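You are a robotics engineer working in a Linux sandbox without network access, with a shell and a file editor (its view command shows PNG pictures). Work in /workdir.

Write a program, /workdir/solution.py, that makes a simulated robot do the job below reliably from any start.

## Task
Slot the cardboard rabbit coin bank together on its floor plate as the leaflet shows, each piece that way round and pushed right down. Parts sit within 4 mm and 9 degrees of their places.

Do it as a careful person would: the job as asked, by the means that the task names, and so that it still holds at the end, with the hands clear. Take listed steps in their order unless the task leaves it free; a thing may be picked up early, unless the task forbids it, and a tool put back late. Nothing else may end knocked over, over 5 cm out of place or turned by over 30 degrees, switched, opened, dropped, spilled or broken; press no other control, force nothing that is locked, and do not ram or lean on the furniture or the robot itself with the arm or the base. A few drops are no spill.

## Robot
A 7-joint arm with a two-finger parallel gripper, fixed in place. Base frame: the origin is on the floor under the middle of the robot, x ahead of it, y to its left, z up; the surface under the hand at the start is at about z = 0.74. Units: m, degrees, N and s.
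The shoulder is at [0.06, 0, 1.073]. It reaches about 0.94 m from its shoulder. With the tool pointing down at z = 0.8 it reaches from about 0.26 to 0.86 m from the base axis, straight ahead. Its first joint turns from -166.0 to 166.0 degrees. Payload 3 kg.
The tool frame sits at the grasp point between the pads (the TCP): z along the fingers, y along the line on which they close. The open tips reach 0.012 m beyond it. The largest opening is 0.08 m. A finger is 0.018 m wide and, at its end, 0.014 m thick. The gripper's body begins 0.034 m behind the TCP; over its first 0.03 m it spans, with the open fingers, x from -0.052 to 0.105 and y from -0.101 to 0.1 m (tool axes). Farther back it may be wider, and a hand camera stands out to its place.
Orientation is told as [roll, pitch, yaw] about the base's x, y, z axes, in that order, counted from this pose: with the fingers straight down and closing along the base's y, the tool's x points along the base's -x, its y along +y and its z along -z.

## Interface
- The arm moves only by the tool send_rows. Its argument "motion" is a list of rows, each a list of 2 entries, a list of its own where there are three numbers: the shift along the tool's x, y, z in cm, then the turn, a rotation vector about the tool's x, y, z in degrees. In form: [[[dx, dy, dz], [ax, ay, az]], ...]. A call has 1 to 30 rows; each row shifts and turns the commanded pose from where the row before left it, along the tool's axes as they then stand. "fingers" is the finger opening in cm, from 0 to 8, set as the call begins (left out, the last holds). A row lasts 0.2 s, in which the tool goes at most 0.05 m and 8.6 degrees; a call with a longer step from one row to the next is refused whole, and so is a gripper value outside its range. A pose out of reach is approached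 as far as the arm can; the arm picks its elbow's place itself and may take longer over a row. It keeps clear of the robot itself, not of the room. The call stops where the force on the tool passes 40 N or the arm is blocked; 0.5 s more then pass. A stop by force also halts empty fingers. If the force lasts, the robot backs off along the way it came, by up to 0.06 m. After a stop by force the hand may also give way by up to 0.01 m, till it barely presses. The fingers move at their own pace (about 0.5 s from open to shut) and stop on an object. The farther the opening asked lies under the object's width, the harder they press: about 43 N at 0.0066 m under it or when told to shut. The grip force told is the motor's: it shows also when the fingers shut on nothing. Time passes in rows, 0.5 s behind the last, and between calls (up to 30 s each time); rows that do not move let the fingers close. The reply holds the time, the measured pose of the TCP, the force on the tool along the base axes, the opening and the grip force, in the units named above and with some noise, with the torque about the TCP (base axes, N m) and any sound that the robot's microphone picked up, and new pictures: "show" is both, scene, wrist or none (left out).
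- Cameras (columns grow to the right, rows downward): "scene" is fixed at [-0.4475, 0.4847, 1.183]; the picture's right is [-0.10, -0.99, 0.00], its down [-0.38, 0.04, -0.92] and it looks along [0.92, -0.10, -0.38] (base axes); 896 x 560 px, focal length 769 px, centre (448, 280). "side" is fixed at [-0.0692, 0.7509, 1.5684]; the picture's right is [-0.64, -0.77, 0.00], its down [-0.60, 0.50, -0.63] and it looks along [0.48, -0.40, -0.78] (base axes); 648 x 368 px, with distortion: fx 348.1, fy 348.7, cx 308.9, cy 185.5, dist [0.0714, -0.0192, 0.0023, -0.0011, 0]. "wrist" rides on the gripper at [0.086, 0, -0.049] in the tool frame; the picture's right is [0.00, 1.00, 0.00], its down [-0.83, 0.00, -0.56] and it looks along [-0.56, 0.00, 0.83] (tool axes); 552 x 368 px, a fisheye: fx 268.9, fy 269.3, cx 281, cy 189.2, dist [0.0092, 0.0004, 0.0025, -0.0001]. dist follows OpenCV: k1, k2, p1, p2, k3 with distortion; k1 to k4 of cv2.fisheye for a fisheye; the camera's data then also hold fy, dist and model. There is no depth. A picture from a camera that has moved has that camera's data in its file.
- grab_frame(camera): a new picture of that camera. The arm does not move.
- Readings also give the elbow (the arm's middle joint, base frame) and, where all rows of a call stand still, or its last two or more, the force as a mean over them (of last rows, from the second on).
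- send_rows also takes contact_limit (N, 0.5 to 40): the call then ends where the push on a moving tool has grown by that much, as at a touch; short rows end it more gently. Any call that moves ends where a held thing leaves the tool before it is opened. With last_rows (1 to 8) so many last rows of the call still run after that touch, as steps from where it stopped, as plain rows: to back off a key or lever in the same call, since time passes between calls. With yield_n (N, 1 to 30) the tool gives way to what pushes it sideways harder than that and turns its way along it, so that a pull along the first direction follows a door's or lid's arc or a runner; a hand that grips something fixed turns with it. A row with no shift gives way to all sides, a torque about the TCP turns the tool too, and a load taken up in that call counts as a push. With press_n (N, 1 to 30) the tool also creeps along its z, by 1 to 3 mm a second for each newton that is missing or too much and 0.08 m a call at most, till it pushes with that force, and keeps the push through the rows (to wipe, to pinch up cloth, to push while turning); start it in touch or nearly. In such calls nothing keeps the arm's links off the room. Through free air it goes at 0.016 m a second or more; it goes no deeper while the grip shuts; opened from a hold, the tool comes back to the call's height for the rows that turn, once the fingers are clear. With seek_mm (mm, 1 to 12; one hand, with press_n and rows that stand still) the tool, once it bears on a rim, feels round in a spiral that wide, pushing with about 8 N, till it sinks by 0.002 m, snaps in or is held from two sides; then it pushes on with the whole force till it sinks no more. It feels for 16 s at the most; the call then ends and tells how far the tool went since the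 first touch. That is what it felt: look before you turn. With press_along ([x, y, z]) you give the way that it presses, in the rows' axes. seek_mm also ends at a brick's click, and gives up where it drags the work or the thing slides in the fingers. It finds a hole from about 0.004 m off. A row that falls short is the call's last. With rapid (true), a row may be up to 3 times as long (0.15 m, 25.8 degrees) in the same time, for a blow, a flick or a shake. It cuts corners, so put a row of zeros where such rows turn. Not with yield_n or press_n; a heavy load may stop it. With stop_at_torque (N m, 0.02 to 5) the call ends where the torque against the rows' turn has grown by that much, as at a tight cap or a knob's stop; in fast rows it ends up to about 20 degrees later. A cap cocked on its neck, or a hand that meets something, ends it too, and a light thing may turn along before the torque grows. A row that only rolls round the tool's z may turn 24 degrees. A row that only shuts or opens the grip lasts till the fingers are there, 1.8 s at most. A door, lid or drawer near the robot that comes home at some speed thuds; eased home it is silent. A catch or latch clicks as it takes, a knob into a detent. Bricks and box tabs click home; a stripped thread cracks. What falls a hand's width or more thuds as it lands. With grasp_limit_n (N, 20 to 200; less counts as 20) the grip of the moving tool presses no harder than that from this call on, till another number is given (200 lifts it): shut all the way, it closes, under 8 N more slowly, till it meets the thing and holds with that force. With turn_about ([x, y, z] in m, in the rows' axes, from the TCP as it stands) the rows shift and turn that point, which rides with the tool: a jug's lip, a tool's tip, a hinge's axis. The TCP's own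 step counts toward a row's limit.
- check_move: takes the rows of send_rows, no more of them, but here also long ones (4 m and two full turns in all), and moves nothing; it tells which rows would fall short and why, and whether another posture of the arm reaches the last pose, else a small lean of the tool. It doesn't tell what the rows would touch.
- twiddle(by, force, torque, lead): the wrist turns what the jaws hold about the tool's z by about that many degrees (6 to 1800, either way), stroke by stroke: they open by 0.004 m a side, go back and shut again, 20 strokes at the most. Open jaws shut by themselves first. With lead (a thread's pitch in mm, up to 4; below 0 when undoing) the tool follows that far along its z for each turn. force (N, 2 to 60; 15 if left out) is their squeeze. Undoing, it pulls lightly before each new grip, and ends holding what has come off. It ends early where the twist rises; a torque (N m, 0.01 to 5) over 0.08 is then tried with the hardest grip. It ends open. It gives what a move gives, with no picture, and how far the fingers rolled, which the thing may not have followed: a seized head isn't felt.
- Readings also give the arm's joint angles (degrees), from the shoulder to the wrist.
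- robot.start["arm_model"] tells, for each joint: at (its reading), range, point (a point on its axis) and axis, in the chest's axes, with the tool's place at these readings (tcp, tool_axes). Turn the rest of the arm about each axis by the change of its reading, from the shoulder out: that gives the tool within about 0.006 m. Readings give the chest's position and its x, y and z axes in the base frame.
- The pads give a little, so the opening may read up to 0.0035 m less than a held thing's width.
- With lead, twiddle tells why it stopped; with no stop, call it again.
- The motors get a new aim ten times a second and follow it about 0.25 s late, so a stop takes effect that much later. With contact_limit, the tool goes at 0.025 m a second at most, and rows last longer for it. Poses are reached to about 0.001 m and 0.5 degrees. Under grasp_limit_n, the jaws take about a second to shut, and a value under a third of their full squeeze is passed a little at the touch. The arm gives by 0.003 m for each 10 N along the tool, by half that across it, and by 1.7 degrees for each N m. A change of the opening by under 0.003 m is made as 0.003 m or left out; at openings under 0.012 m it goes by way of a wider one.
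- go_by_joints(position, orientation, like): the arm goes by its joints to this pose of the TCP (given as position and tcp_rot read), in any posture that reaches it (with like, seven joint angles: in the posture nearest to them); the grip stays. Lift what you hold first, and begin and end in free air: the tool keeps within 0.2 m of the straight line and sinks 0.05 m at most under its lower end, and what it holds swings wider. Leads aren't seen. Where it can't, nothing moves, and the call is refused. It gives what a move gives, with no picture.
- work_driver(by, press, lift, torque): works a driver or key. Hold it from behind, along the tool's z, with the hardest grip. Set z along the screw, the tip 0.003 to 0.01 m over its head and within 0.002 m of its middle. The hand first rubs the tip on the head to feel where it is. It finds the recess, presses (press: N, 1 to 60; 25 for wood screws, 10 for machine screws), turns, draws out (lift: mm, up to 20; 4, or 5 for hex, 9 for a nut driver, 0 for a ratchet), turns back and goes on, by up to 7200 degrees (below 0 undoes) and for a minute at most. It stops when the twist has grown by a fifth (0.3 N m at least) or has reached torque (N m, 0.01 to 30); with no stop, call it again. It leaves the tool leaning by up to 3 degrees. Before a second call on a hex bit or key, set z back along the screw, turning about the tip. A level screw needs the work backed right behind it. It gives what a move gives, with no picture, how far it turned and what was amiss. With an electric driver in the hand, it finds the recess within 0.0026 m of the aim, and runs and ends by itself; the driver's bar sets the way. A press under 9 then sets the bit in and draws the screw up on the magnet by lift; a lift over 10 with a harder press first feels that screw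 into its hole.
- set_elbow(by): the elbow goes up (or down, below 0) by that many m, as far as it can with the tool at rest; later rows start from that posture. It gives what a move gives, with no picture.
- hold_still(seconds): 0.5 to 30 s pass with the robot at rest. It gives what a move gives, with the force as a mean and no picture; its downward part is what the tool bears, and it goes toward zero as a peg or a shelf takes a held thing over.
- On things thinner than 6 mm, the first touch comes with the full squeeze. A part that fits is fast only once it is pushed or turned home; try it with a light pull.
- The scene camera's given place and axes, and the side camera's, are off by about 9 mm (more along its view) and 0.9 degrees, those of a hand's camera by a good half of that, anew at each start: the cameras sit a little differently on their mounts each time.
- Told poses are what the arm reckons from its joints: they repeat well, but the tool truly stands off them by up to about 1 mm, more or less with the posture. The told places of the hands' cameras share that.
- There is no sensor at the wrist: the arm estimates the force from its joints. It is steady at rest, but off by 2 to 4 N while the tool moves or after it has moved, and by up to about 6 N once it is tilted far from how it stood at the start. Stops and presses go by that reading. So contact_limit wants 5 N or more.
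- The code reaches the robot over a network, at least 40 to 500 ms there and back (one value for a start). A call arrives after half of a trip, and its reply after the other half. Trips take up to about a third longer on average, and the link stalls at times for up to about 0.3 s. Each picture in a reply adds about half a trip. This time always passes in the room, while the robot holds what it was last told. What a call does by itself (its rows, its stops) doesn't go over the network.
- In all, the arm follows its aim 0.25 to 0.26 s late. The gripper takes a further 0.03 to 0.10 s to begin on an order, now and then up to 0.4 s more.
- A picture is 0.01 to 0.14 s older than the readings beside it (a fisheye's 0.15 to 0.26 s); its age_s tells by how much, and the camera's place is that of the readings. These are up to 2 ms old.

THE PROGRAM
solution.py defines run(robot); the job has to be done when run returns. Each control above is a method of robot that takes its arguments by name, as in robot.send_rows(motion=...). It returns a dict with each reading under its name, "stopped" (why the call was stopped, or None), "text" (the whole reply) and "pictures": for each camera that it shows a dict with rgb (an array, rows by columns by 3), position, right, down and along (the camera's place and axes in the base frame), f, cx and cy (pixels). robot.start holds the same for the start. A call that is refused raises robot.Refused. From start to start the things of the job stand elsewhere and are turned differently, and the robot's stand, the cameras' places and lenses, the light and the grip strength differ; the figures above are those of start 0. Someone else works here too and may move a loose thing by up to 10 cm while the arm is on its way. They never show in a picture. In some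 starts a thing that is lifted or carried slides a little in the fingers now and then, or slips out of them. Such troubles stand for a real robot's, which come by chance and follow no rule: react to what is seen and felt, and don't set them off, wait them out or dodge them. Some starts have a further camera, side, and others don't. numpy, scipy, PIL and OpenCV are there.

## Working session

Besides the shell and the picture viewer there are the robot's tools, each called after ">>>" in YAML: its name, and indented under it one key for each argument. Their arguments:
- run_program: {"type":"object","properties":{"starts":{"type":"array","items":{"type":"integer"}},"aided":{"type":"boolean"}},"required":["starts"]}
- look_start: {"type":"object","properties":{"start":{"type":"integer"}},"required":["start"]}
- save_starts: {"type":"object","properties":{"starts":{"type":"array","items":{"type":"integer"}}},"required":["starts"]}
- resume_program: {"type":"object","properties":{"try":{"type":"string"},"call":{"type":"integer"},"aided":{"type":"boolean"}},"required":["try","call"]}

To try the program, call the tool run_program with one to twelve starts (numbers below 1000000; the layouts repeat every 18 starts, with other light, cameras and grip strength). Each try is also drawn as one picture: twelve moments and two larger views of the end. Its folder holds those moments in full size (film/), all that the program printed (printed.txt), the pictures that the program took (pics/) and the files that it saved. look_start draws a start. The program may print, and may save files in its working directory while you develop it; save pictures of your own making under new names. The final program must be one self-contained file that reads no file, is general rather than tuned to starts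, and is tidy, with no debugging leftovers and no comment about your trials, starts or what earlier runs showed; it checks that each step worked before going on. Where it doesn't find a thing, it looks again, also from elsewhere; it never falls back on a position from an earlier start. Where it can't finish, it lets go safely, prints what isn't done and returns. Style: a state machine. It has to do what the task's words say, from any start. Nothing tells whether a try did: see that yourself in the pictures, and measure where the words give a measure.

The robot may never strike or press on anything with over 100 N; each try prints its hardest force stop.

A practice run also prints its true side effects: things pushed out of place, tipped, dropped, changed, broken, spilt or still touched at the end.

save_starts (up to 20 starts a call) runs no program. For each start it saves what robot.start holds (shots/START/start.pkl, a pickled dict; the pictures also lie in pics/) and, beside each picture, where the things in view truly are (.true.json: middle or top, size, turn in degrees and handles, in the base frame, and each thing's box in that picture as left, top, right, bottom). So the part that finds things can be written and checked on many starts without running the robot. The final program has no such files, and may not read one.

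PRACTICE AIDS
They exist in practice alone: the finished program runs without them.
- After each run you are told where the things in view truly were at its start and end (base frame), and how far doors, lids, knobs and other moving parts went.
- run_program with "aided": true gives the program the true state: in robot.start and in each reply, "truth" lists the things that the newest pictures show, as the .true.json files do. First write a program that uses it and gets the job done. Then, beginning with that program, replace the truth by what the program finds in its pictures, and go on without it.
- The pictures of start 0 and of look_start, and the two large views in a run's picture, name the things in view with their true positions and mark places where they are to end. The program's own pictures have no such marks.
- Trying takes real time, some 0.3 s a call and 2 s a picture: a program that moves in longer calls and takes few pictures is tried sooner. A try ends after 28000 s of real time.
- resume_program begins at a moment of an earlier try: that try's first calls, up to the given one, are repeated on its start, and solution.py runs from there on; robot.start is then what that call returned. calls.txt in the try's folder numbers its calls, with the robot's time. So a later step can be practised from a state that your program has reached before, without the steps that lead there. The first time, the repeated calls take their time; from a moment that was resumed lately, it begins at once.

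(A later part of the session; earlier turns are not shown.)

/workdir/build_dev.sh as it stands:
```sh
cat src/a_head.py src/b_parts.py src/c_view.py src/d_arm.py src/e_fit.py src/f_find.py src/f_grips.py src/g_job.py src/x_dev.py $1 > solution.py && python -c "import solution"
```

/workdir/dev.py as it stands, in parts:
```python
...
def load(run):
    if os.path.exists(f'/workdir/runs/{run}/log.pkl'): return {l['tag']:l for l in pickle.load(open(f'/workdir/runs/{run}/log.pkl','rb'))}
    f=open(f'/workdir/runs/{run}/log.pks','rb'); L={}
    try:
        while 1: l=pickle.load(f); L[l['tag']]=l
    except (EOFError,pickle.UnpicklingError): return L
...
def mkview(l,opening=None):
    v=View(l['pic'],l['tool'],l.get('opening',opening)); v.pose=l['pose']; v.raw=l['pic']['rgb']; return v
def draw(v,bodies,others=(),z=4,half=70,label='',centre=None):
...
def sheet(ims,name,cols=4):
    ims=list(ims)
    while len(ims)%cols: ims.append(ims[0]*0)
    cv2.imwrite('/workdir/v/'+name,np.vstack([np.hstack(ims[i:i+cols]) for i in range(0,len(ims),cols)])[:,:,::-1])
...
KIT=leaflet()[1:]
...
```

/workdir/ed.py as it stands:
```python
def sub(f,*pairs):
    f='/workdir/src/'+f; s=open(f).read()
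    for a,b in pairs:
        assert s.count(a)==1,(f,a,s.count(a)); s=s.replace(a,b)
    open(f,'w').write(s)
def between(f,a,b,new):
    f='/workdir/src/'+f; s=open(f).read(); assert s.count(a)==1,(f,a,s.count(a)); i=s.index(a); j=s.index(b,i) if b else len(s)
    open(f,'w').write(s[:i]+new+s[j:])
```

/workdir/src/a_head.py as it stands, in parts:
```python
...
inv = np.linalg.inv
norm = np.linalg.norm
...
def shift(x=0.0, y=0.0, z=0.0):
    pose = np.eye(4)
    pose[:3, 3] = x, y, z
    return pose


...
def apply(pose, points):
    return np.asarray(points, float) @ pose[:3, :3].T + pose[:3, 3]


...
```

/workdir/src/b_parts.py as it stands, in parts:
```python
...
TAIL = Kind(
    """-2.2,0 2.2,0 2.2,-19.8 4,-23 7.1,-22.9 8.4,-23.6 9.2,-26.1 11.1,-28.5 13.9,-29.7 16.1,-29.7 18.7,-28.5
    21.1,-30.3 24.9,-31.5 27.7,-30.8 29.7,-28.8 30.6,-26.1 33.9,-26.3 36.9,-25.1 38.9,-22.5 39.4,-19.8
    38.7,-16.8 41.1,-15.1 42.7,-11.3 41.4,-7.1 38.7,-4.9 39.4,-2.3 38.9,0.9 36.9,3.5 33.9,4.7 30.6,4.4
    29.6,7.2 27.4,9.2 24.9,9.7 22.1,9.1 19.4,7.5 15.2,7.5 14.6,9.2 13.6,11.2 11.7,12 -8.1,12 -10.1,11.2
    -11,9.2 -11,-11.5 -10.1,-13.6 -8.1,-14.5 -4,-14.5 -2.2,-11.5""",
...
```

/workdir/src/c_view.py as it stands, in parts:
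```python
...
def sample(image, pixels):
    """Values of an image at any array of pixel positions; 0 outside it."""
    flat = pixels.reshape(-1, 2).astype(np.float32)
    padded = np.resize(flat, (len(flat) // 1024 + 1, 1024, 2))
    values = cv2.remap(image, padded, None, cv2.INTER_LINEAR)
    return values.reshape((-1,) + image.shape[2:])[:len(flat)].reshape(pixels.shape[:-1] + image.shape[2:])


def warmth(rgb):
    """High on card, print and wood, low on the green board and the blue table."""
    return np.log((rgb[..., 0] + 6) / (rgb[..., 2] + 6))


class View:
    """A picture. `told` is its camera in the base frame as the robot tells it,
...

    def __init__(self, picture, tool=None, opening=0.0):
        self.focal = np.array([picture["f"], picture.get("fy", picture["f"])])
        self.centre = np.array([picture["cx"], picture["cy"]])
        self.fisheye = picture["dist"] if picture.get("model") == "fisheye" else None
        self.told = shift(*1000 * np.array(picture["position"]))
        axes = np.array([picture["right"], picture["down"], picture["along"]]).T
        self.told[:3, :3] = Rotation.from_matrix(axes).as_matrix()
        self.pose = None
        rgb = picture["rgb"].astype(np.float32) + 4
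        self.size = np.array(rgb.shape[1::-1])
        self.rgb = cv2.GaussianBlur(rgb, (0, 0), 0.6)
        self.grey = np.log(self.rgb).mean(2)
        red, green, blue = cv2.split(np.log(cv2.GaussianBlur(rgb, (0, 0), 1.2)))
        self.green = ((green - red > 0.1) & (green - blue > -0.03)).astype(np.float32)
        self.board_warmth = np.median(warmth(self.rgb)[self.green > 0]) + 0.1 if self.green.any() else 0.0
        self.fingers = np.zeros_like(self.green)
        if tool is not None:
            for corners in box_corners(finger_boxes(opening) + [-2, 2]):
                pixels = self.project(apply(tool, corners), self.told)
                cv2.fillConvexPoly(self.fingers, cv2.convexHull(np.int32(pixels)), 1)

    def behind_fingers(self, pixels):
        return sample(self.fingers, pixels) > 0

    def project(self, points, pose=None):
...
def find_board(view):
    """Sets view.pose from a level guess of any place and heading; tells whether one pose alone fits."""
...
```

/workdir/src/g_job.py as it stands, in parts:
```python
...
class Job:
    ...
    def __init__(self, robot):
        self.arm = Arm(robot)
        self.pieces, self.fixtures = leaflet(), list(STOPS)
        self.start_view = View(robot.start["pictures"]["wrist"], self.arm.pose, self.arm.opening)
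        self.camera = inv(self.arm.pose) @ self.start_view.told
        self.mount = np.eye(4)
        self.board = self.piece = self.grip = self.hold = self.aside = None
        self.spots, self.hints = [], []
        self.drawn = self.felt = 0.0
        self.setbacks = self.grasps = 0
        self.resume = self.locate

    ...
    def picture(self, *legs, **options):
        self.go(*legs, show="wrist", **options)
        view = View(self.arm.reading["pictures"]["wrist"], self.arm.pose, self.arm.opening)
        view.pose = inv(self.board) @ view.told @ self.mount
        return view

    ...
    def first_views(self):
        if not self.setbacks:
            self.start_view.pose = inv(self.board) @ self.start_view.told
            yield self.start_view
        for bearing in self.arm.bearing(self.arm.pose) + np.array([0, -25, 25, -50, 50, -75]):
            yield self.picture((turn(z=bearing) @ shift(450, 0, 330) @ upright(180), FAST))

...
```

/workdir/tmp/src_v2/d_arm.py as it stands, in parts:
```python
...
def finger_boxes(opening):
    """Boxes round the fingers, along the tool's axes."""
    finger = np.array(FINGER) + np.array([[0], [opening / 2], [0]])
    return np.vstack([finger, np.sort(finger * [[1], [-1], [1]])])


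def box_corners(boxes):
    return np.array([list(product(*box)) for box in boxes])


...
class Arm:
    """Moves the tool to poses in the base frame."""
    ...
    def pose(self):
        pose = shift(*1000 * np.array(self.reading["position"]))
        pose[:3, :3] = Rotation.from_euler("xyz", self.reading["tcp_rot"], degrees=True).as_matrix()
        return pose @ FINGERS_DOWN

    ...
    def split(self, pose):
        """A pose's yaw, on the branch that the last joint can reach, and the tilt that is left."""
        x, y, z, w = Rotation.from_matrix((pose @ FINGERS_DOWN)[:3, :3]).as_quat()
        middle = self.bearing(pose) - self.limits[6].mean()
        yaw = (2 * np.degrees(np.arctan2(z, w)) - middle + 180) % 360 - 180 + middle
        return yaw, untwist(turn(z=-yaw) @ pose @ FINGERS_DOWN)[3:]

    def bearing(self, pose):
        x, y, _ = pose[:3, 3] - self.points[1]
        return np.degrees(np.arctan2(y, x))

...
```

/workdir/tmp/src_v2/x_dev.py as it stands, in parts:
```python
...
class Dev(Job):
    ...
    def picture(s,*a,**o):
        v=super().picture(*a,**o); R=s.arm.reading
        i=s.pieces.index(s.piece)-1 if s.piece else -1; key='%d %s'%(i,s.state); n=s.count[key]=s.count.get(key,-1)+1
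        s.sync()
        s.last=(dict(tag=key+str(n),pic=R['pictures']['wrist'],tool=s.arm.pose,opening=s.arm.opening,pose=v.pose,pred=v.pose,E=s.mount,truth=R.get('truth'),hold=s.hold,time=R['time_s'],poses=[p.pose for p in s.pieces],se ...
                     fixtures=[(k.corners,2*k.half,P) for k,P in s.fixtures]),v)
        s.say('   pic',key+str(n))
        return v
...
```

View /workdir/v/x.png

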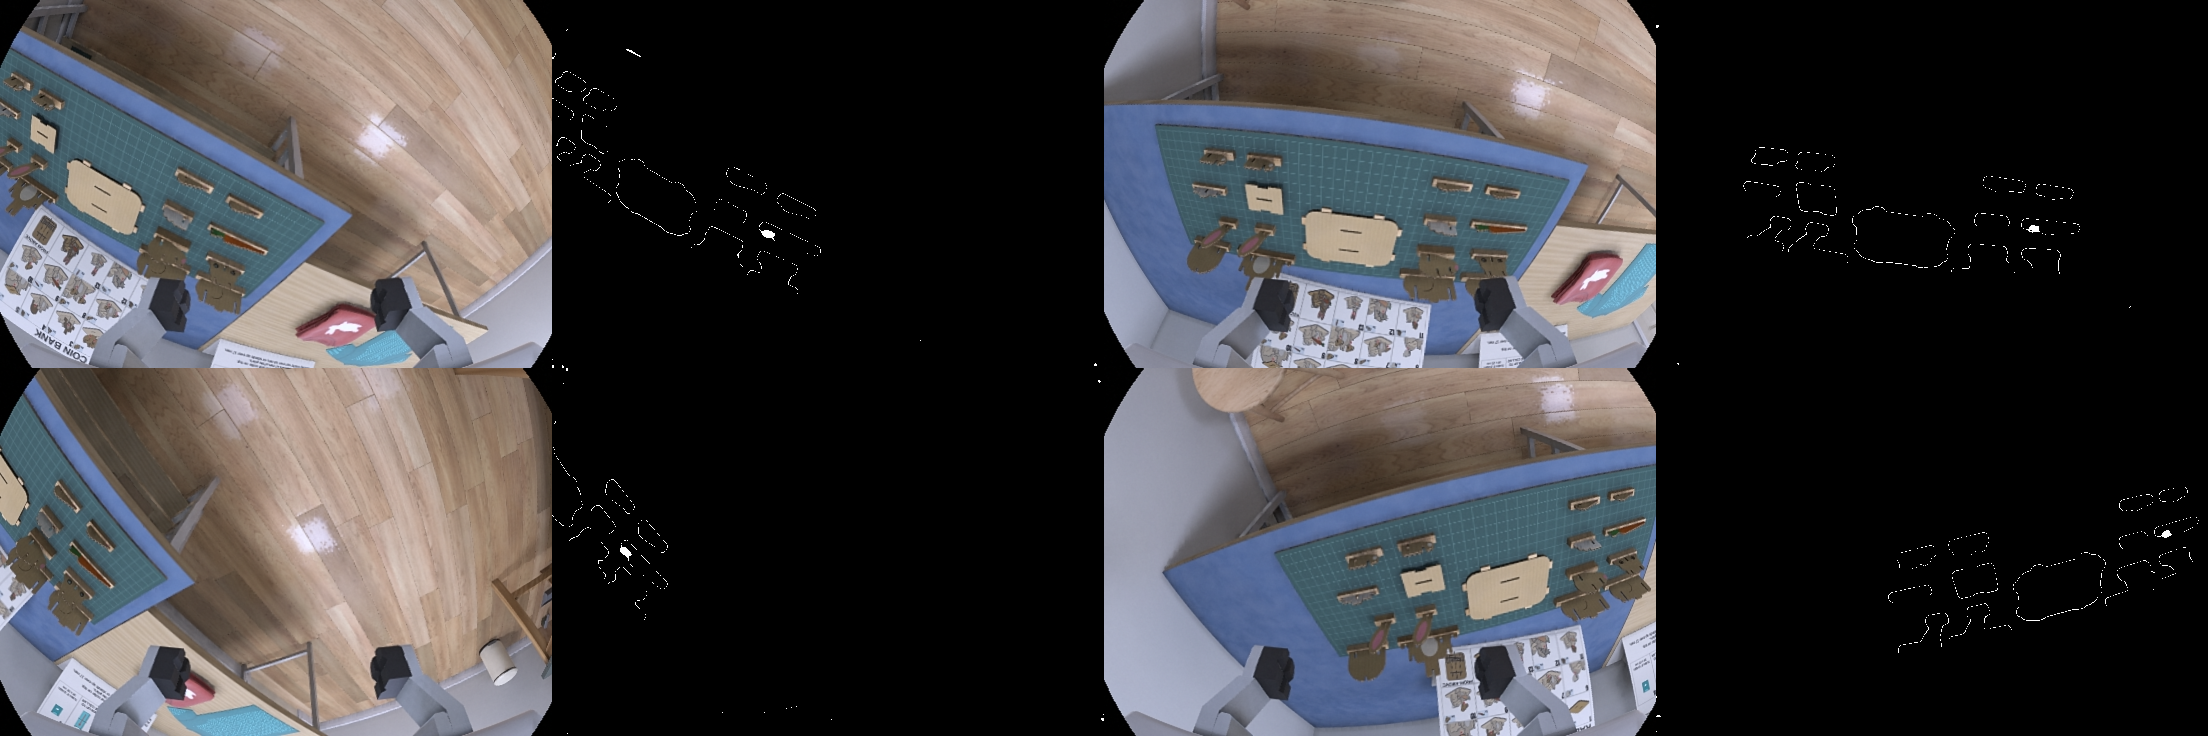

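>>> save_starts:
  starts: [209,300,301,302,303,304,305,306,307,308,309,310,311,312,313,314,315,316,317,318]

```text
shots/209: start.pkl, pics/000_scene.true.json, pics/000_wrist.true.json, pics/000_side.true.json
shots/300: start.pkl, pics/000_scene.true.json, pics/000_wrist.true.json, pics/000_side.true.json
shots/301: start.pkl, pics/000_scene.true.json, pics/000_wrist.true.json, pics/000_side.true.json
shots/302: start.pkl, pics/000_scene.true.json, pics/000_wrist.true.json, pics/000_side.true.json
shots/303: start.pkl, pics/000_scene.true.json, pics/000_wrist.true.json, pics/000_side.true.json
shots/304: start.pkl, pics/000_scene.true.json, pics/000_wrist.true.json, pics/000_side.true.json
shots/305: start.pkl, pics/000_scene.true.json, pics/000_wrist.true.json, pics/000_side.true.json
shots/306: start.pkl, pics/000_scene.true.json, pics/000_wrist.true.json, pics/000_side.true.json
shots/307: start.pkl, pics/000_scene.true.json, pics/000_wrist.true.json, pics/000_side.true.json
shots/308: start.pkl, pics/000_scene.true.json, pics/000_wrist.true.json, pics/000_side.true.json
shots/309: start.pkl, pics/000_scene.true.json, pics/000_wrist.true.json, pics/000_side.true.json
shots/310: start.pkl, pics/000_scene.true.json, pics/000_wrist.true.json, pics/000_side.true.json
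shots/311: start.pkl, pics/000_scene.true.json, pics/000_wrist.true.json, pics/000_side.true.json
shots/312: start.pkl, pics/000_scene.true.json, pics/000_wrist.true.json, pics/000_side.true.json
shots/313: start.pkl, pics/000_scene.true.json, pics/000_wrist.true.json, pics/000_side.true.json
shots/314: start.pkl, pics/000_scene.true.json, pics/000_wrist.true.json, pics/000_side.true.json
shots/315: start.pkl, pics/000_scene.true.json, pics/000_wrist.true.json, pics/000_side.true.json
shots/316: start.pkl, pics/000_scene.true.json, pics/000_wrist.true.json, pics/000_side.true.json
shots/317: start.pkl, pics/000_scene.true.json, pics/000_wrist.true.json, pics/000_side.true.json
shots/318: start.pkl, pics/000_scene.true.json, pics/000_wrist.true.json, pics/000_side.true.json
```

>>> save_starts:
  starts: [319,320,321,322,323,324,325,326,327,328,329,330,331,332,333,334,335,336,337,338]

```text
shots/319: start.pkl, pics/000_scene.true.json, pics/000_wrist.true.json, pics/000_side.true.json
shots/320: start.pkl, pics/000_scene.true.json, pics/000_wrist.true.json, pics/000_side.true.json
shots/321: start.pkl, pics/000_scene.true.json, pics/000_wrist.true.json, pics/000_side.true.json
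shots/322: start.pkl, pics/000_scene.true.json, pics/000_wrist.true.json, pics/000_side.true.json
shots/323: start.pkl, pics/000_scene.true.json, pics/000_wrist.true.json, pics/000_side.true.json
shots/324: start.pkl, pics/000_scene.true.json, pics/000_wrist.true.json, pics/000_side.true.json
shots/325: start.pkl, pics/000_scene.true.json, pics/000_wrist.true.json, pics/000_side.true.json
shots/326: start.pkl, pics/000_scene.true.json, pics/000_wrist.true.json, pics/000_side.true.json
shots/327: start.pkl, pics/000_scene.true.json, pics/000_wrist.true.json, pics/000_side.true.json
shots/328: start.pkl, pics/000_scene.true.json, pics/000_wrist.true.json, pics/000_side.true.json
shots/329: start.pkl, pics/000_scene.true.json, pics/000_wrist.true.json, pics/000_side.true.json
shots/330: start.pkl, pics/000_scene.true.json, pics/000_wrist.true.json, pics/000_side.true.json
shots/331: start.pkl, pics/000_scene.true.json, pics/000_wrist.true.json, pics/000_side.true.json
shots/332: start.pkl, pics/000_scene.true.json, pics/000_wrist.true.json, pics/000_side.true.json
shots/333: start.pkl, pics/000_scene.true.json, pics/000_wrist.true.json, pics/000_side.true.json
shots/334: start.pkl, pics/000_scene.true.json, pics/000_wrist.true.json, pics/000_side.true.json
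shots/335: start.pkl, pics/000_scene.true.json, pics/000_wrist.true.json, pics/000_side.true.json
shots/336: start.pkl, pics/000_scene.true.json, pics/000_wrist.true.json, pics/000_side.true.json
shots/337: start.pkl, pics/000_scene.true.json, pics/000_wrist.true.json, pics/000_side.true.json
shots/338: start.pkl, pics/000_scene.true.json, pics/000_wrist.true.json, pics/000_side.true.json
```

>>> save_starts:
  starts: [339,340,341,342,343,344,345,346,347,348,349,350,351,352,353,354,355,356,357,358]

```text
shots/339: start.pkl, pics/000_scene.true.json, pics/000_wrist.true.json, pics/000_side.true.json
shots/340: start.pkl, pics/000_scene.true.json, pics/000_wrist.true.json, pics/000_side.true.json
shots/341: start.pkl, pics/000_scene.true.json, pics/000_wrist.true.json, pics/000_side.true.json
shots/342: start.pkl, pics/000_scene.true.json, pics/000_wrist.true.json, pics/000_side.true.json
shots/343: start.pkl, pics/000_scene.true.json, pics/000_wrist.true.json, pics/000_side.true.json
shots/344: start.pkl, pics/000_scene.true.json, pics/000_wrist.true.json, pics/000_side.true.json
shots/345: start.pkl, pics/000_scene.true.json, pics/000_wrist.true.json, pics/000_side.true.json
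shots/346: start.pkl, pics/000_scene.true.json, pics/000_wrist.true.json, pics/000_side.true.json
shots/347: start.pkl, pics/000_scene.true.json, pics/000_wrist.true.json, pics/000_side.true.json
shots/348: start.pkl, pics/000_scene.true.json, pics/000_wrist.true.json, pics/000_side.true.json
shots/349: start.pkl, pics/000_scene.true.json, pics/000_wrist.true.json, pics/000_side.true.json
shots/350: start.pkl, pics/000_scene.true.json, pics/000_wrist.true.json, pics/000_side.true.json
shots/351: start.pkl, pics/000_scene.true.json, pics/000_wrist.true.json, pics/000_side.true.json
shots/352: start.pkl, pics/000_scene.true.json, pics/000_wrist.true.json, pics/000_side.true.json
shots/353: start.pkl, pics/000_scene.true.json, pics/000_wrist.true.json, pics/000_side.true.json
shots/354: start.pkl, pics/000_scene.true.json, pics/000_wrist.true.json, pics/000_side.true.json
shots/355: start.pkl, pics/000_scene.true.json, pics/000_wrist.true.json, pics/000_side.true.json
shots/356: start.pkl, pics/000_scene.true.json, pics/000_wrist.true.json, pics/000_side.true.json
shots/357: start.pkl, pics/000_scene.true.json, pics/000_wrist.true.json, pics/000_side.true.json
shots/358: start.pkl, pics/000_scene.true.json, pics/000_wrist.true.json, pics/000_side.true.json
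```

```bash
cd /workdir; ls shots | wc -l; cat t_board.py | head -30
```

```text
78
from dev import *
import sys
for run in sys.argv[1:]:
    L=load(run); out=[]
    st=pickle.load(open('shots/%s/start.pkl'%run.split('start')[1],'rb'))
    B0=None
    v=View(st['pictures']['wrist']); v.pose=shift(z=-747)@v.told; ok=find_board(v); B0=v.told@inv(v.pose); out.append('S%d:%d'%(ok,v.margin))
    for t,l in L.items():
        if 'calibrate' not in t: continue
        v=mkview(l); v.pose=l['pred']; ok=find_board(v); B=v.told@inv(v.pose)
        out.append('%d:%d %s'%(ok,v.margin,(inv(B0)@B)[:2,3].round().astype(int)))
    print(run,' '.join(out))
```

```bash
cd /workdir; cat > t_col.py <<'E'
from dev import *
class R:
    def __init__(s,st): s.start=st
rows=[];ims=[]
for d in sorted(glob.glob('shots/*'),key=lambda d:int(d.split('/')[1])):
    st=pickle.load(open(d+'/start.pkl','rb')); a=Arm(R(st)); pic=st['pictures']['wrist']; v=View(pic,a.pose,a.opening)
    rgb=cv2.GaussianBlur(pic['rgb'].astype(np.float32)+4,(0,0),1.2); m=cv2.erode(v.fingers,np.ones((15,15)))>0
    px=rgb[m]; b=px.sum(1); px=px[b>np.percentile(b,50)]; f=np.median(np.log(px)-np.log(px[:,1:2]),0)
    lg=np.log(rgb); gr=lg[...,1]-lg[...,0]+f[0]; gb=lg[...,1]-lg[...,2]+f[2]
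    g=(gr>0.15)&(gb>-0.08)&(v.fingers==0); bl=(gb<-0.15)&(gr>0.1)
    hp=v.grey-cv2.GaussianBlur(v.grey,(0,0),2)
    rows.append((int(d.split('/')[1]),f[0],f[2],np.median(px[:,1]),np.median(gr[g]),np.median(gb[g]),np.median(rgb[g][:,1]),np.median(gr[bl]),np.median(gb[bl]),100*np.median(abs(hp[bl])),100*v.green.mean(),100*g.mean()))
    ims.append((f[0]-f[2],cv2.resize(pic['rgb'],None,fx=.5,fy=.5,interpolation=cv2.INTER_AREA)))
r=np.array(rows); print('start fR fB fG | board gr gb G | table gr gb noise | old% new%')
print(np.percentile(r,[0,5,50,95,100],axis=0)); o=np.argsort(r[:,1]-r[:,2]); print(r[o[:6]]); print(r[o[-4:]]); print(r[np.argsort(r[:,6])[[0,1,-2,-1]]])
ims.sort(key=lambda x:x[0]); sheet([i for _,i in ims[::2]][:36],'x.png',6)
E
python t_col.py
```

```text
start fR fB fG | board gr gb G | table gr gb noise | old% new%
[[  0.    -0.05  -0.15 128.5    0.26   0.03  84.12   0.15  -0.23   0.49   0.4    6.9 ]
 [  3.85  -0.03  -0.13 138.46   0.27   0.03  86.47   0.16  -0.23   0.52   8.41   8.34]
 [319.5    0.03  -0.07 162.45   0.28   0.04 104.83   0.17  -0.21   0.75  16.82  16.41]
 [354.15   0.06  -0.02 194.08   0.29   0.06 128.03   0.18  -0.2    1.14  24.1   23.38]
 [358.     0.12   0.13 217.84   0.3    0.07 147.65   0.18  -0.19   1.31  26.09  25.09]]
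[[209.    -0.03   0.13 179.3    0.29   0.03 107.09   0.18  -0.21   0.88   0.4   12.39]
 [332.    -0.05  -0.   169.66   0.29   0.04  98.92   0.17  -0.22   0.71  23.76  23.17]
 [349.    -0.03   0.01 177.9    0.29   0.04 115.27   0.18  -0.22   0.98   9.84   9.05]
 [344.    -0.04  -0.04 192.4    0.28   0.05 111.43   0.17  -0.2    0.72  26.09  24.76]
 [339.    -0.01  -0.02 155.27   0.28   0.04 102.05   0.17  -0.22   1.31   7.79   6.9 ]
 [328.    -0.01  -0.02 158.04   0.29   0.04 107.19   0.18  -0.22   1.14  10.46   9.75]]
[[338.     0.06  -0.14 141.52   0.27   0.04  99.55   0.16  -0.22   0.68  22.    21.29]
 [331.     0.08  -0.13 212.98   0.26   0.06 147.65   0.15  -0.19   0.82  20.97  21.27]
 [337.     0.06  -0.15 160.07   0.27   0.07  99.41   0.16  -0.19   0.87  25.4   25.09]
 [355.     0.12  -0.13 188.26   0.27   0.05 122.05   0.16  -0.21   0.98  18.96  20.4 ]]
[[311.     0.04  -0.06 138.55   0.28   0.06  84.12   0.16  -0.21   0.93   8.19   7.71]
 [357.     0.02  -0.13 144.55   0.28   0.06  85.73   0.16  -0.21   0.98  11.35  10.55]
 [304.     0.04  -0.05 217.84   0.27   0.05 143.78   0.16  -0.19   0.88  22.07  21.69]
 [331.     0.08  -0.13 212.98   0.26   0.06 147.65   0.15  -0.19   0.82  20.97  21.27]]
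```

View /workdir/v/x.png

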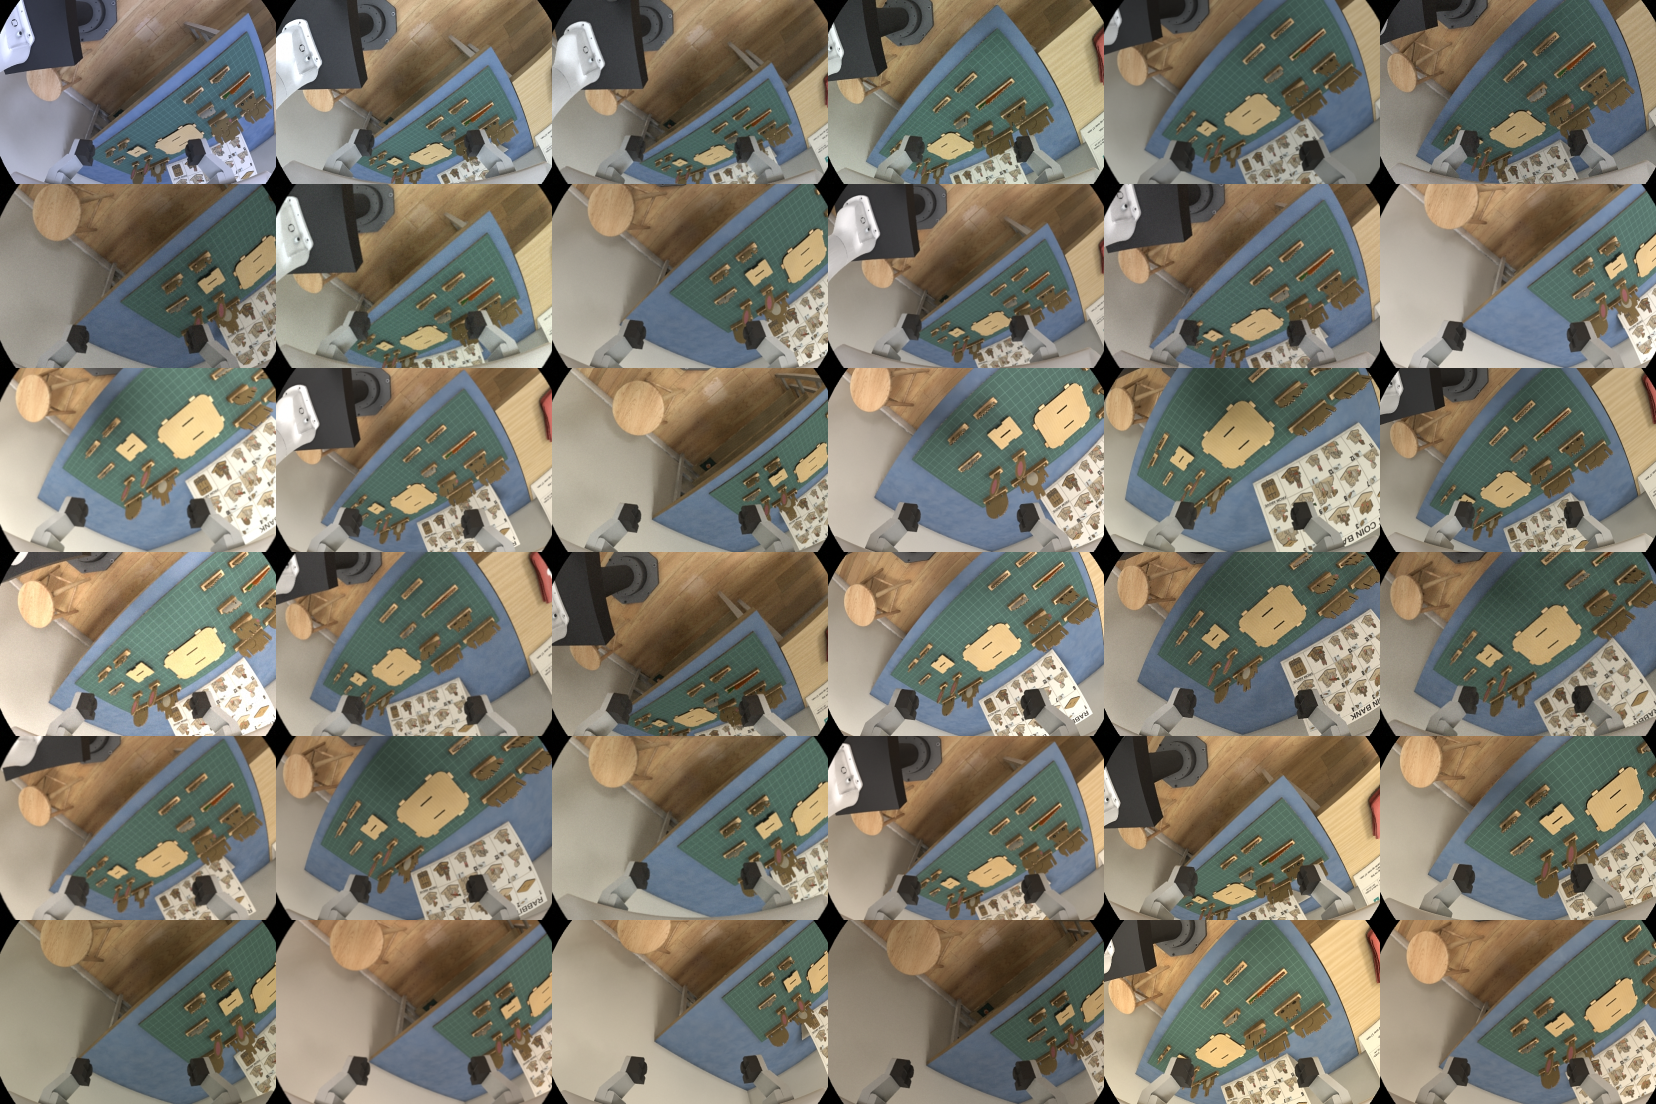

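```bash
cd /workdir; python - <<'E'
from ed import *
between('c_view.py','    def __init__(self, picture, tool=None','    def behind_fingers','''    def __init__(self, picture, tool, opening, cast=None):
        self.focal = np.array([picture["f"], picture.get("fy", picture["f"])])
        self.centre = np.array([picture["cx"], picture["cy"]])
        self.fisheye = picture["dist"] if picture.get("model") == "fisheye" else None
        self.told = shift(*1000 * np.array(picture["position"]))
        axes = np.array([picture["right"], picture["down"], picture["along"]]).T
        self.told[:3, :3] = Rotation.from_matrix(axes).as_matrix()
        self.pose = None
        rgb = picture["rgb"].astype(np.float32) + 4
        self.size = np.array(rgb.shape[1::-1])
        self.fingers = np.zeros(rgb.shape[:2], np.float32)
        for corners in box_corners(finger_boxes(opening) + [-2, 2]):
            pixels = self.project(apply(tool, corners), self.told)
            cv2.fillConvexPoly(self.fingers, cv2.convexHull(np.int32(pixels)), 1)
        self.cast = self.finger_colour(rgb) if cast is None else cast
        rgb /= self.cast
        self.rgb = cv2.GaussianBlur(rgb, (0, 0), 0.6)
        self.grey = np.log(self.rgb).mean(2)
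        red, green, blue = cv2.split(np.log(cv2.GaussianBlur(rgb, (0, 0), 1.2)))
        self.green = ((green - red > 0.13) & (green - blue > -0.09)).astype(np.float32)
        self.board_warmth = np.median(warmth(self.rgb)[self.green > 0]) + 0.1 if self.green.any() else 0.0

    def finger_colour(self, rgb):
        """The hue that the light and the camera give to the grey fingers."""
        colours = cv2.GaussianBlur(rgb, (0, 0), 1.2)[cv2.erode(self.fingers, np.ones((15, 15))) > 0]
        colours = colours[colours.sum(1) >= np.median(colours.sum(1))]
        return np.median(colours / colours[:, 1:2], axis=0)

''')
sub('g_job.py',('self.arm.pose, self.arm.opening)\n        view.pose','self.arm.pose, self.arm.opening, self.start_view.cast)\n        view.pose'),
('[0, -25, 25, -50, 50, -75]','[0, -25, -50, 15, -75]'))
E
sed -i "s/v=View(l\['pic'\],l\['tool'\],l.get('opening',opening));/v=View(l['pic'],l['tool'],l.get('opening',opening),l.get('cast',np.float32([1.03,1,0.93])));/" dev.py
sed -i "s/s.last=(dict(tag=key+str(n),/s.last=(dict(tag=key+str(n),cast=v.cast,/" src/x_dev.py
cat > t_start.py <<'E'
from dev import *
class R:
    def __init__(s,st): s.start=st
out=[]
for d in sorted(glob.glob('shots/*'),key=lambda d:int(d.split('/')[1])):
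    st=pickle.load(open(d+'/start.pkl','rb')); a=Arm(R(st)); v=View(st['pictures']['wrist'],a.pose,a.opening); v.pose=shift(z=-747)@v.told
    ok=find_board(v); B=v.told@inv(v.pose)
    import json; T=json.load(open(d+'/pics/000_scene.true.json')); T=T if isinstance(T,list) else T.get('things',T)
    c=[t for t in T if 'back' in t['name']]
    e=norm(apply(B,(165,-80,12))[:2]-1000*np.array(c[0]['centre'][:2])) if c else -1
    out.append('%s:%s%d/%d b%d'%(d[6:],'' if ok else 'NO ',e,getattr(v,'margin',-1),a.bearing(a.pose)))
print(' | '.join(out))
E
python t_start.py; python - <<'E'
from dev import *
L=load('016_start210'); l=L['3 grasp1']; ims=[]
for t in ['3 grasp2','3 search0','3 recover1']:
    im=L[t]['pic']['rgb'][240:368,100:460]; ims.append(cv2.resize(np.uint8(255*(im/255.)**0.5),None,fx=4,fy=4,interpolation=cv2.INTER_CUBIC))
sheet(ims,'x.png',1)
E
grep -B3 -m2 "out of reach" runs/016_start211/log.txt | cut -c1-330
```

```text
0:2/646 b48 | 1:7/574 b43 | 2:6/994 b58 | 3:4/618 b87 | 4:2/581 b32 | 5:8/518 b28 | 6:10/627 b41 | 7:5/487 b4 | 8:2/357 b6 | 9:6/534 b16 | 10:1/599 b24 | 11:5/545 b34 | 12:8/750 b73 | 13:5/385 b10 | 14:10/954 b73 | 15:5/549 b34 | 16:4/891 b74 | 17:1/391 b-2 | 209:9/1084 b79 | 300:5/666 b77 | 301:4/618 b51 | 302:3/409 b88 | 303:3/279 b-3 | 304:5/596 b56 | 305:10/853 b76 | 306:4/922 b79 | 307:4/297 b7 | 308:3/1082 b89 | 309:6/595 b39 | 310:2/580 b54 | 311:6/1188 b99 | 312:6/1009 b65 | 313:3/791 b71 | 314:5/244 b0 | 315:4/882 b68 | 316:8/777 b82 | 317:0/247 b2 | 318:7/645 b29 | 319:2/501 b7 | 320:6/976 b68 | 321:8/588 b90 | 322:6/265 b5 | 323:2/577 b32 | 324:10/750 b89 | 325:3/1029 b85 | 326:4/774 b72 | 327:6/632 b30 | 328:10/961 b82 | 329:2/617 b61 | 330:10/674 b90 | 331:3/625 b30 | 332:9/591 b25 | 333:6/606 b23 | 334:3/633 b47 | 335:9/524 b28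 | 336:9/632 b84 | 337:6/624 b35 | 338:9/1149 b56 | 339:8/673 b93 | 340:4/1045 b85 | 341:4/1229 b52 | 342:0/651 b56 | 343:6/634 b52 | 344:8/915 b53 | 345:5/664 b90 | 346:6/1218 b89 | 347:3/543 b57 | 348:8/529 b25 | 349:9/1348 b91 | 350:4/259 b3 | 351:3/699 b78 | 352:6/265 b-2 | 353:7/576 b39 | 354:11/920 b74 | 355:3/994 b73 | 356:4/410 b10 | 357:4/689 b84 | 358:3/500 b24
   call 11 {'show': 'wrist', 'fingers': 8} t 768.7 F [-0.2, 0.1, -0.4] w 0.0799 0.1 j [145.2, -57.1, -92.0, 129.9, -65.7, 67.8, -104.8]  
   pic 5 search58
== search tail
   call 30 {'fingers': 8} t 780.1 F [0.4, 0.4, 1.2] w 0.0799 0.0 j [163.6, -54.5, -90.8, 133.2, -61.9, 66.0, 81.1]  ['out of reach, approached as far as the arm can: row 23 (row 23: joint 1 at its end (1 is at the shoulder); short by 0.007 m and 6.0 degrees)']
!! out of reach
```

View /workdir/v/x.png

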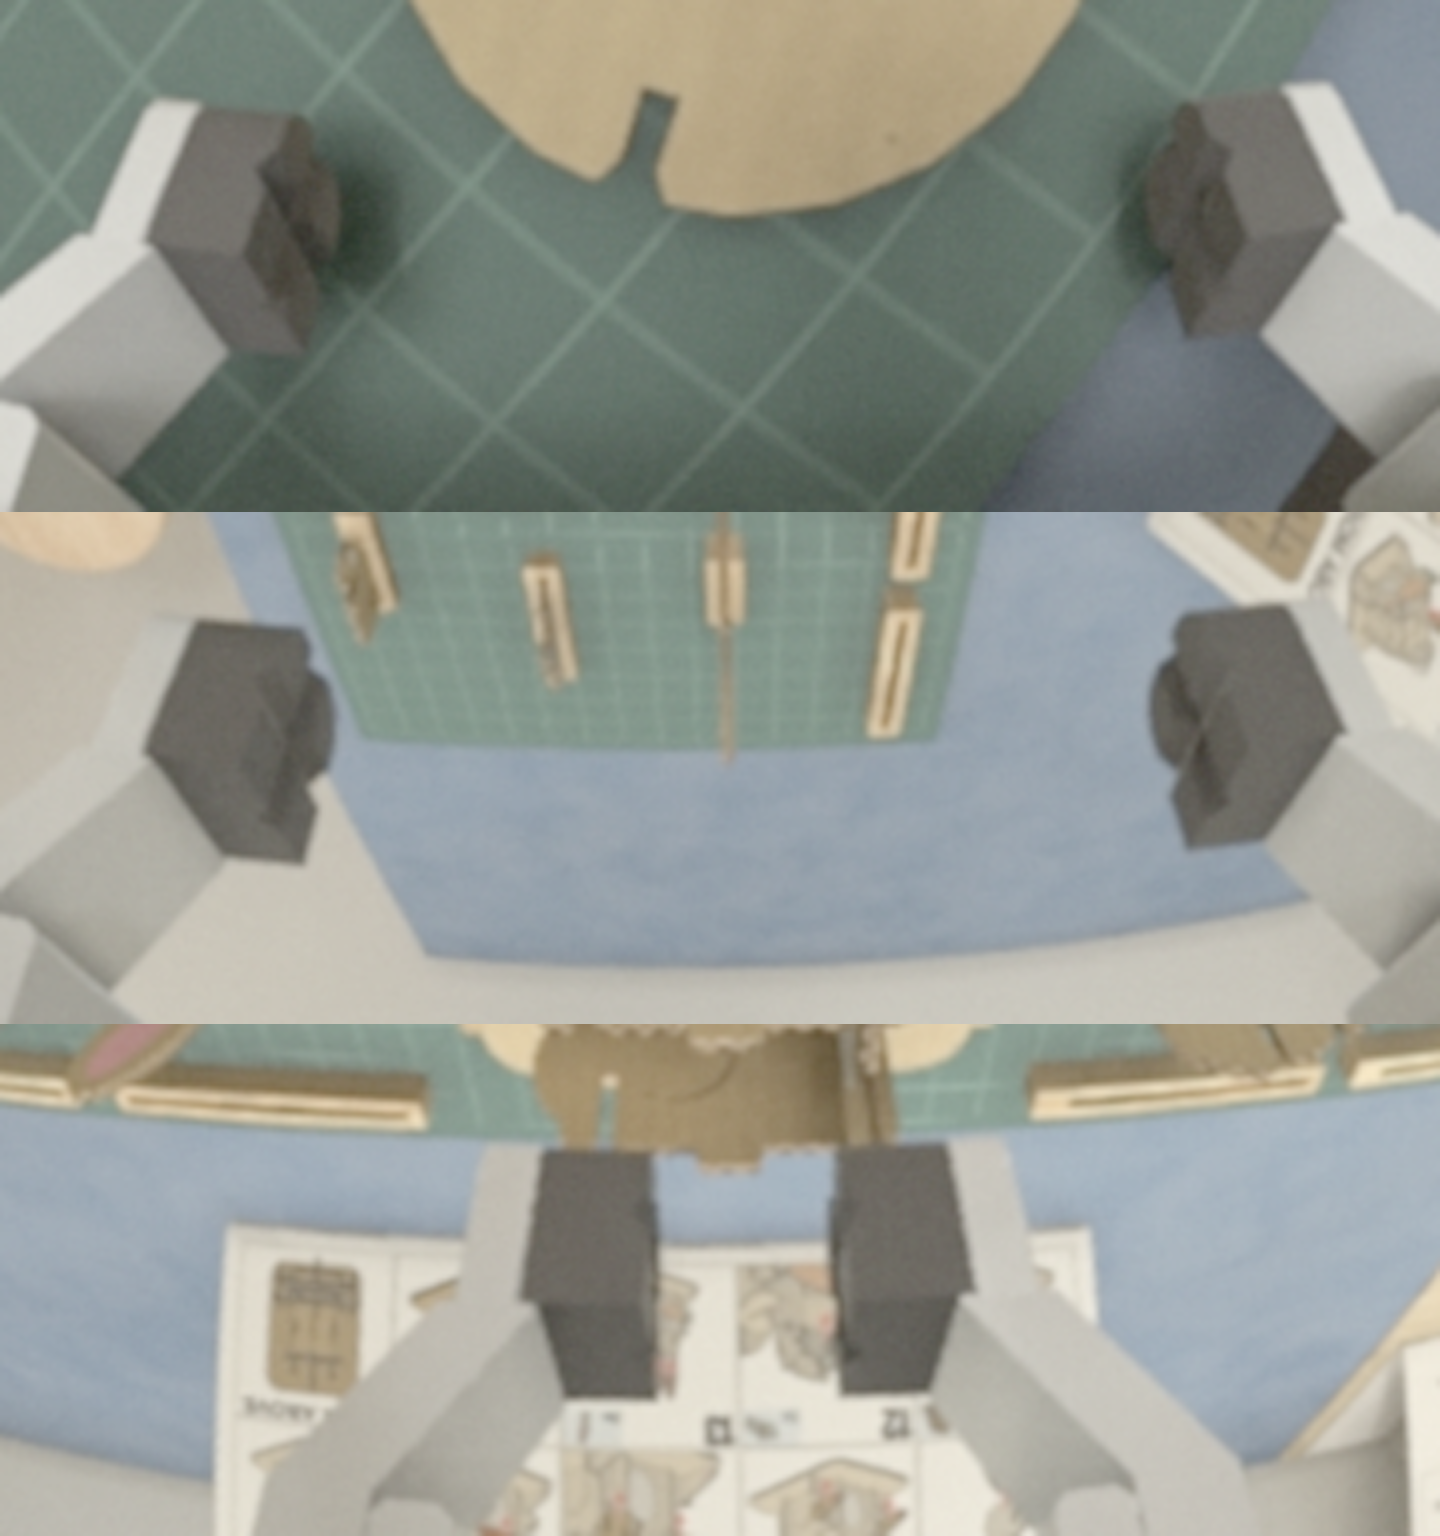

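```bash
cd /workdir; python - <<'E'
from dev import *
def stats(run,tag,i,ref):
    L=load(run); l=L[tag]; v=View(l['pic'],l['tool'],l['opening']); v.pose=l['pose']; P=L[ref]['poses'][i+1]; k=KIT[i].kind
    side=np.sign(apply(inv(P),v.pose[:3,3])[1]); px=v.project(apply(P,k.inside+(0,2*side,0))); c=np.log(sample(v.rgb,px))
    lg=np.log(v.rgb); m=cv2.erode(v.green,np.ones((9,9)))>0; b=lg[m]
    f=lambda c:(np.percentile(c[:,0]-c[:,2],[3,25,50,97]),np.percentile(c[:,0]-c[:,1],[3,25,50,97]))
    print(run,tag,v.cast,'piece R-B,R-G',*f(c),'G',np.exp(np.median(c[:,1])).round(),'| board',*f(b),round(v.board_warmth,2))
L=load('016_start211'); print([t for t in L if t.startswith('5 ') and 'search' not in t])
stats('016_start211','5 examine9',5,'5 grasp3'); stats('016_start211','5 inspect0',5,'5 grasp0');stats('016_start206','13 examine0',13,'13 grasp1'); stats('016_start206','13 inspect0',13,'13 grasp0');stats('016_start206','10 inspect0',10,'10 grasp0');stats('016_start206','11 inspect0',11,'11 grasp0')
E
```

```text
['5 inspect0', '5 grasp0', '5 recover0', '5 examine0', '5 examine1', '5 examine2', '5 grasp1', '5 recover1', '5 examine3', '5 examine4', '5 examine5', '5 grasp2', '5 recover2', '5 examine6', '5 examine7', '5 examine8', '5 grasp3', '5 stand_aside0', '5 examine9', '5 examine10', '5 examine11', '5 grasp4', '5 recover3', '5 examine12', '5 examine13', '5 examine14', '5 grasp5', '5 stand_aside1', '5 recover4', '5 recover5', '5 recover6', '5 recover7']
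016_start211 5 examine9 [1.03 1.   0.9 ] piece R-B,R-G [-0.26 -0.25 -0.24 -0.2 ] [-0.29 -0.27 -0.26 -0.22] G 117.0 | board [-0.27 -0.25 -0.24 -0.18] [-0.3  -0.29 -0.28 -0.24] -0.12
016_start211 5 inspect0 [1.05 1.   0.89] piece R-B,R-G [0.03 0.09 0.12 0.45] [-0.04  0.01  0.03  0.16] G 117.0 | board [-0.29 -0.28 -0.27 -0.2 ] [-0.32 -0.31 -0.3  -0.25] -0.15
016_start206 13 examine0 [0.98 1.   0.96] piece R-B,R-G [0.08 0.08 0.09 0.2 ] [0.04 0.04 0.04 0.08] G 160.0 | board [-0.24 -0.22 -0.21 -0.16] [-0.3  -0.28 -0.26 -0.23] -0.09
016_start206 13 inspect0 [1.01 1.   0.94] piece R-B,R-G [0.08 0.1  0.15 0.37] [0.01 0.03 0.05 0.15] G 109.0 | board [-0.29 -0.27 -0.26 -0.21] [-0.32 -0.3  -0.29 -0.26] -0.14
016_start206 10 inspect0 [1.01 1.   0.94] piece R-B,R-G [0.19 0.39 0.64 1.85] [-0.57  0.14  0.29  0.71] G 68.0 | board [-0.29 -0.28 -0.27 -0.23] [-0.32 -0.31 -0.3  -0.26] -0.15
016_start206 11 inspect0 [1.01 1.   0.93] piece R-B,R-G [0.24 0.44 0.46 0.55] [0.05 0.14 0.15 0.24] G 97.0 | board [-0.31 -0.29 -0.28 -0.23] [-0.32 -0.3  -0.29 -0.26] -0.16
```

```bash
cd /workdir; python - <<'E'
from dev import *
L=load('016_start211'); i=5;k=TAIL
for tag,ref in (('5 examine6','5 grasp3'),('5 examine10','5 grasp4'),('5 examine12','5 grasp5')):
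    l=L[tag]; v=View(l['pic'],l['tool'],l['opening']); v.pose=l['pose']; P=L[ref]['poses'][i+1]
    px=v.project(apply(P,k.inside)); print(tag,v.cast,np.percentile(sample(l['pic']['rgb'].astype(np.float32),px),[25,50,75],axis=0).round().tolist(),v.board_warmth)
E
```

```text
5 examine6 [1.04 1.   0.89] [[253.0, 249.0, 237.0], [254.0, 253.0, 241.0], [255.0, 255.0, 244.0]] -0.13490567
5 examine10 [1.03 1.   0.89] [[183.0, 172.0, 148.0], [186.0, 174.0, 150.0], [188.0, 177.0, 152.0]] -0.12657648
5 examine12 [1.02 1.   0.91] [[244.0, 239.0, 226.0], [253.0, 244.0, 229.0], [254.0, 246.0, 234.0]] -0.099247
```

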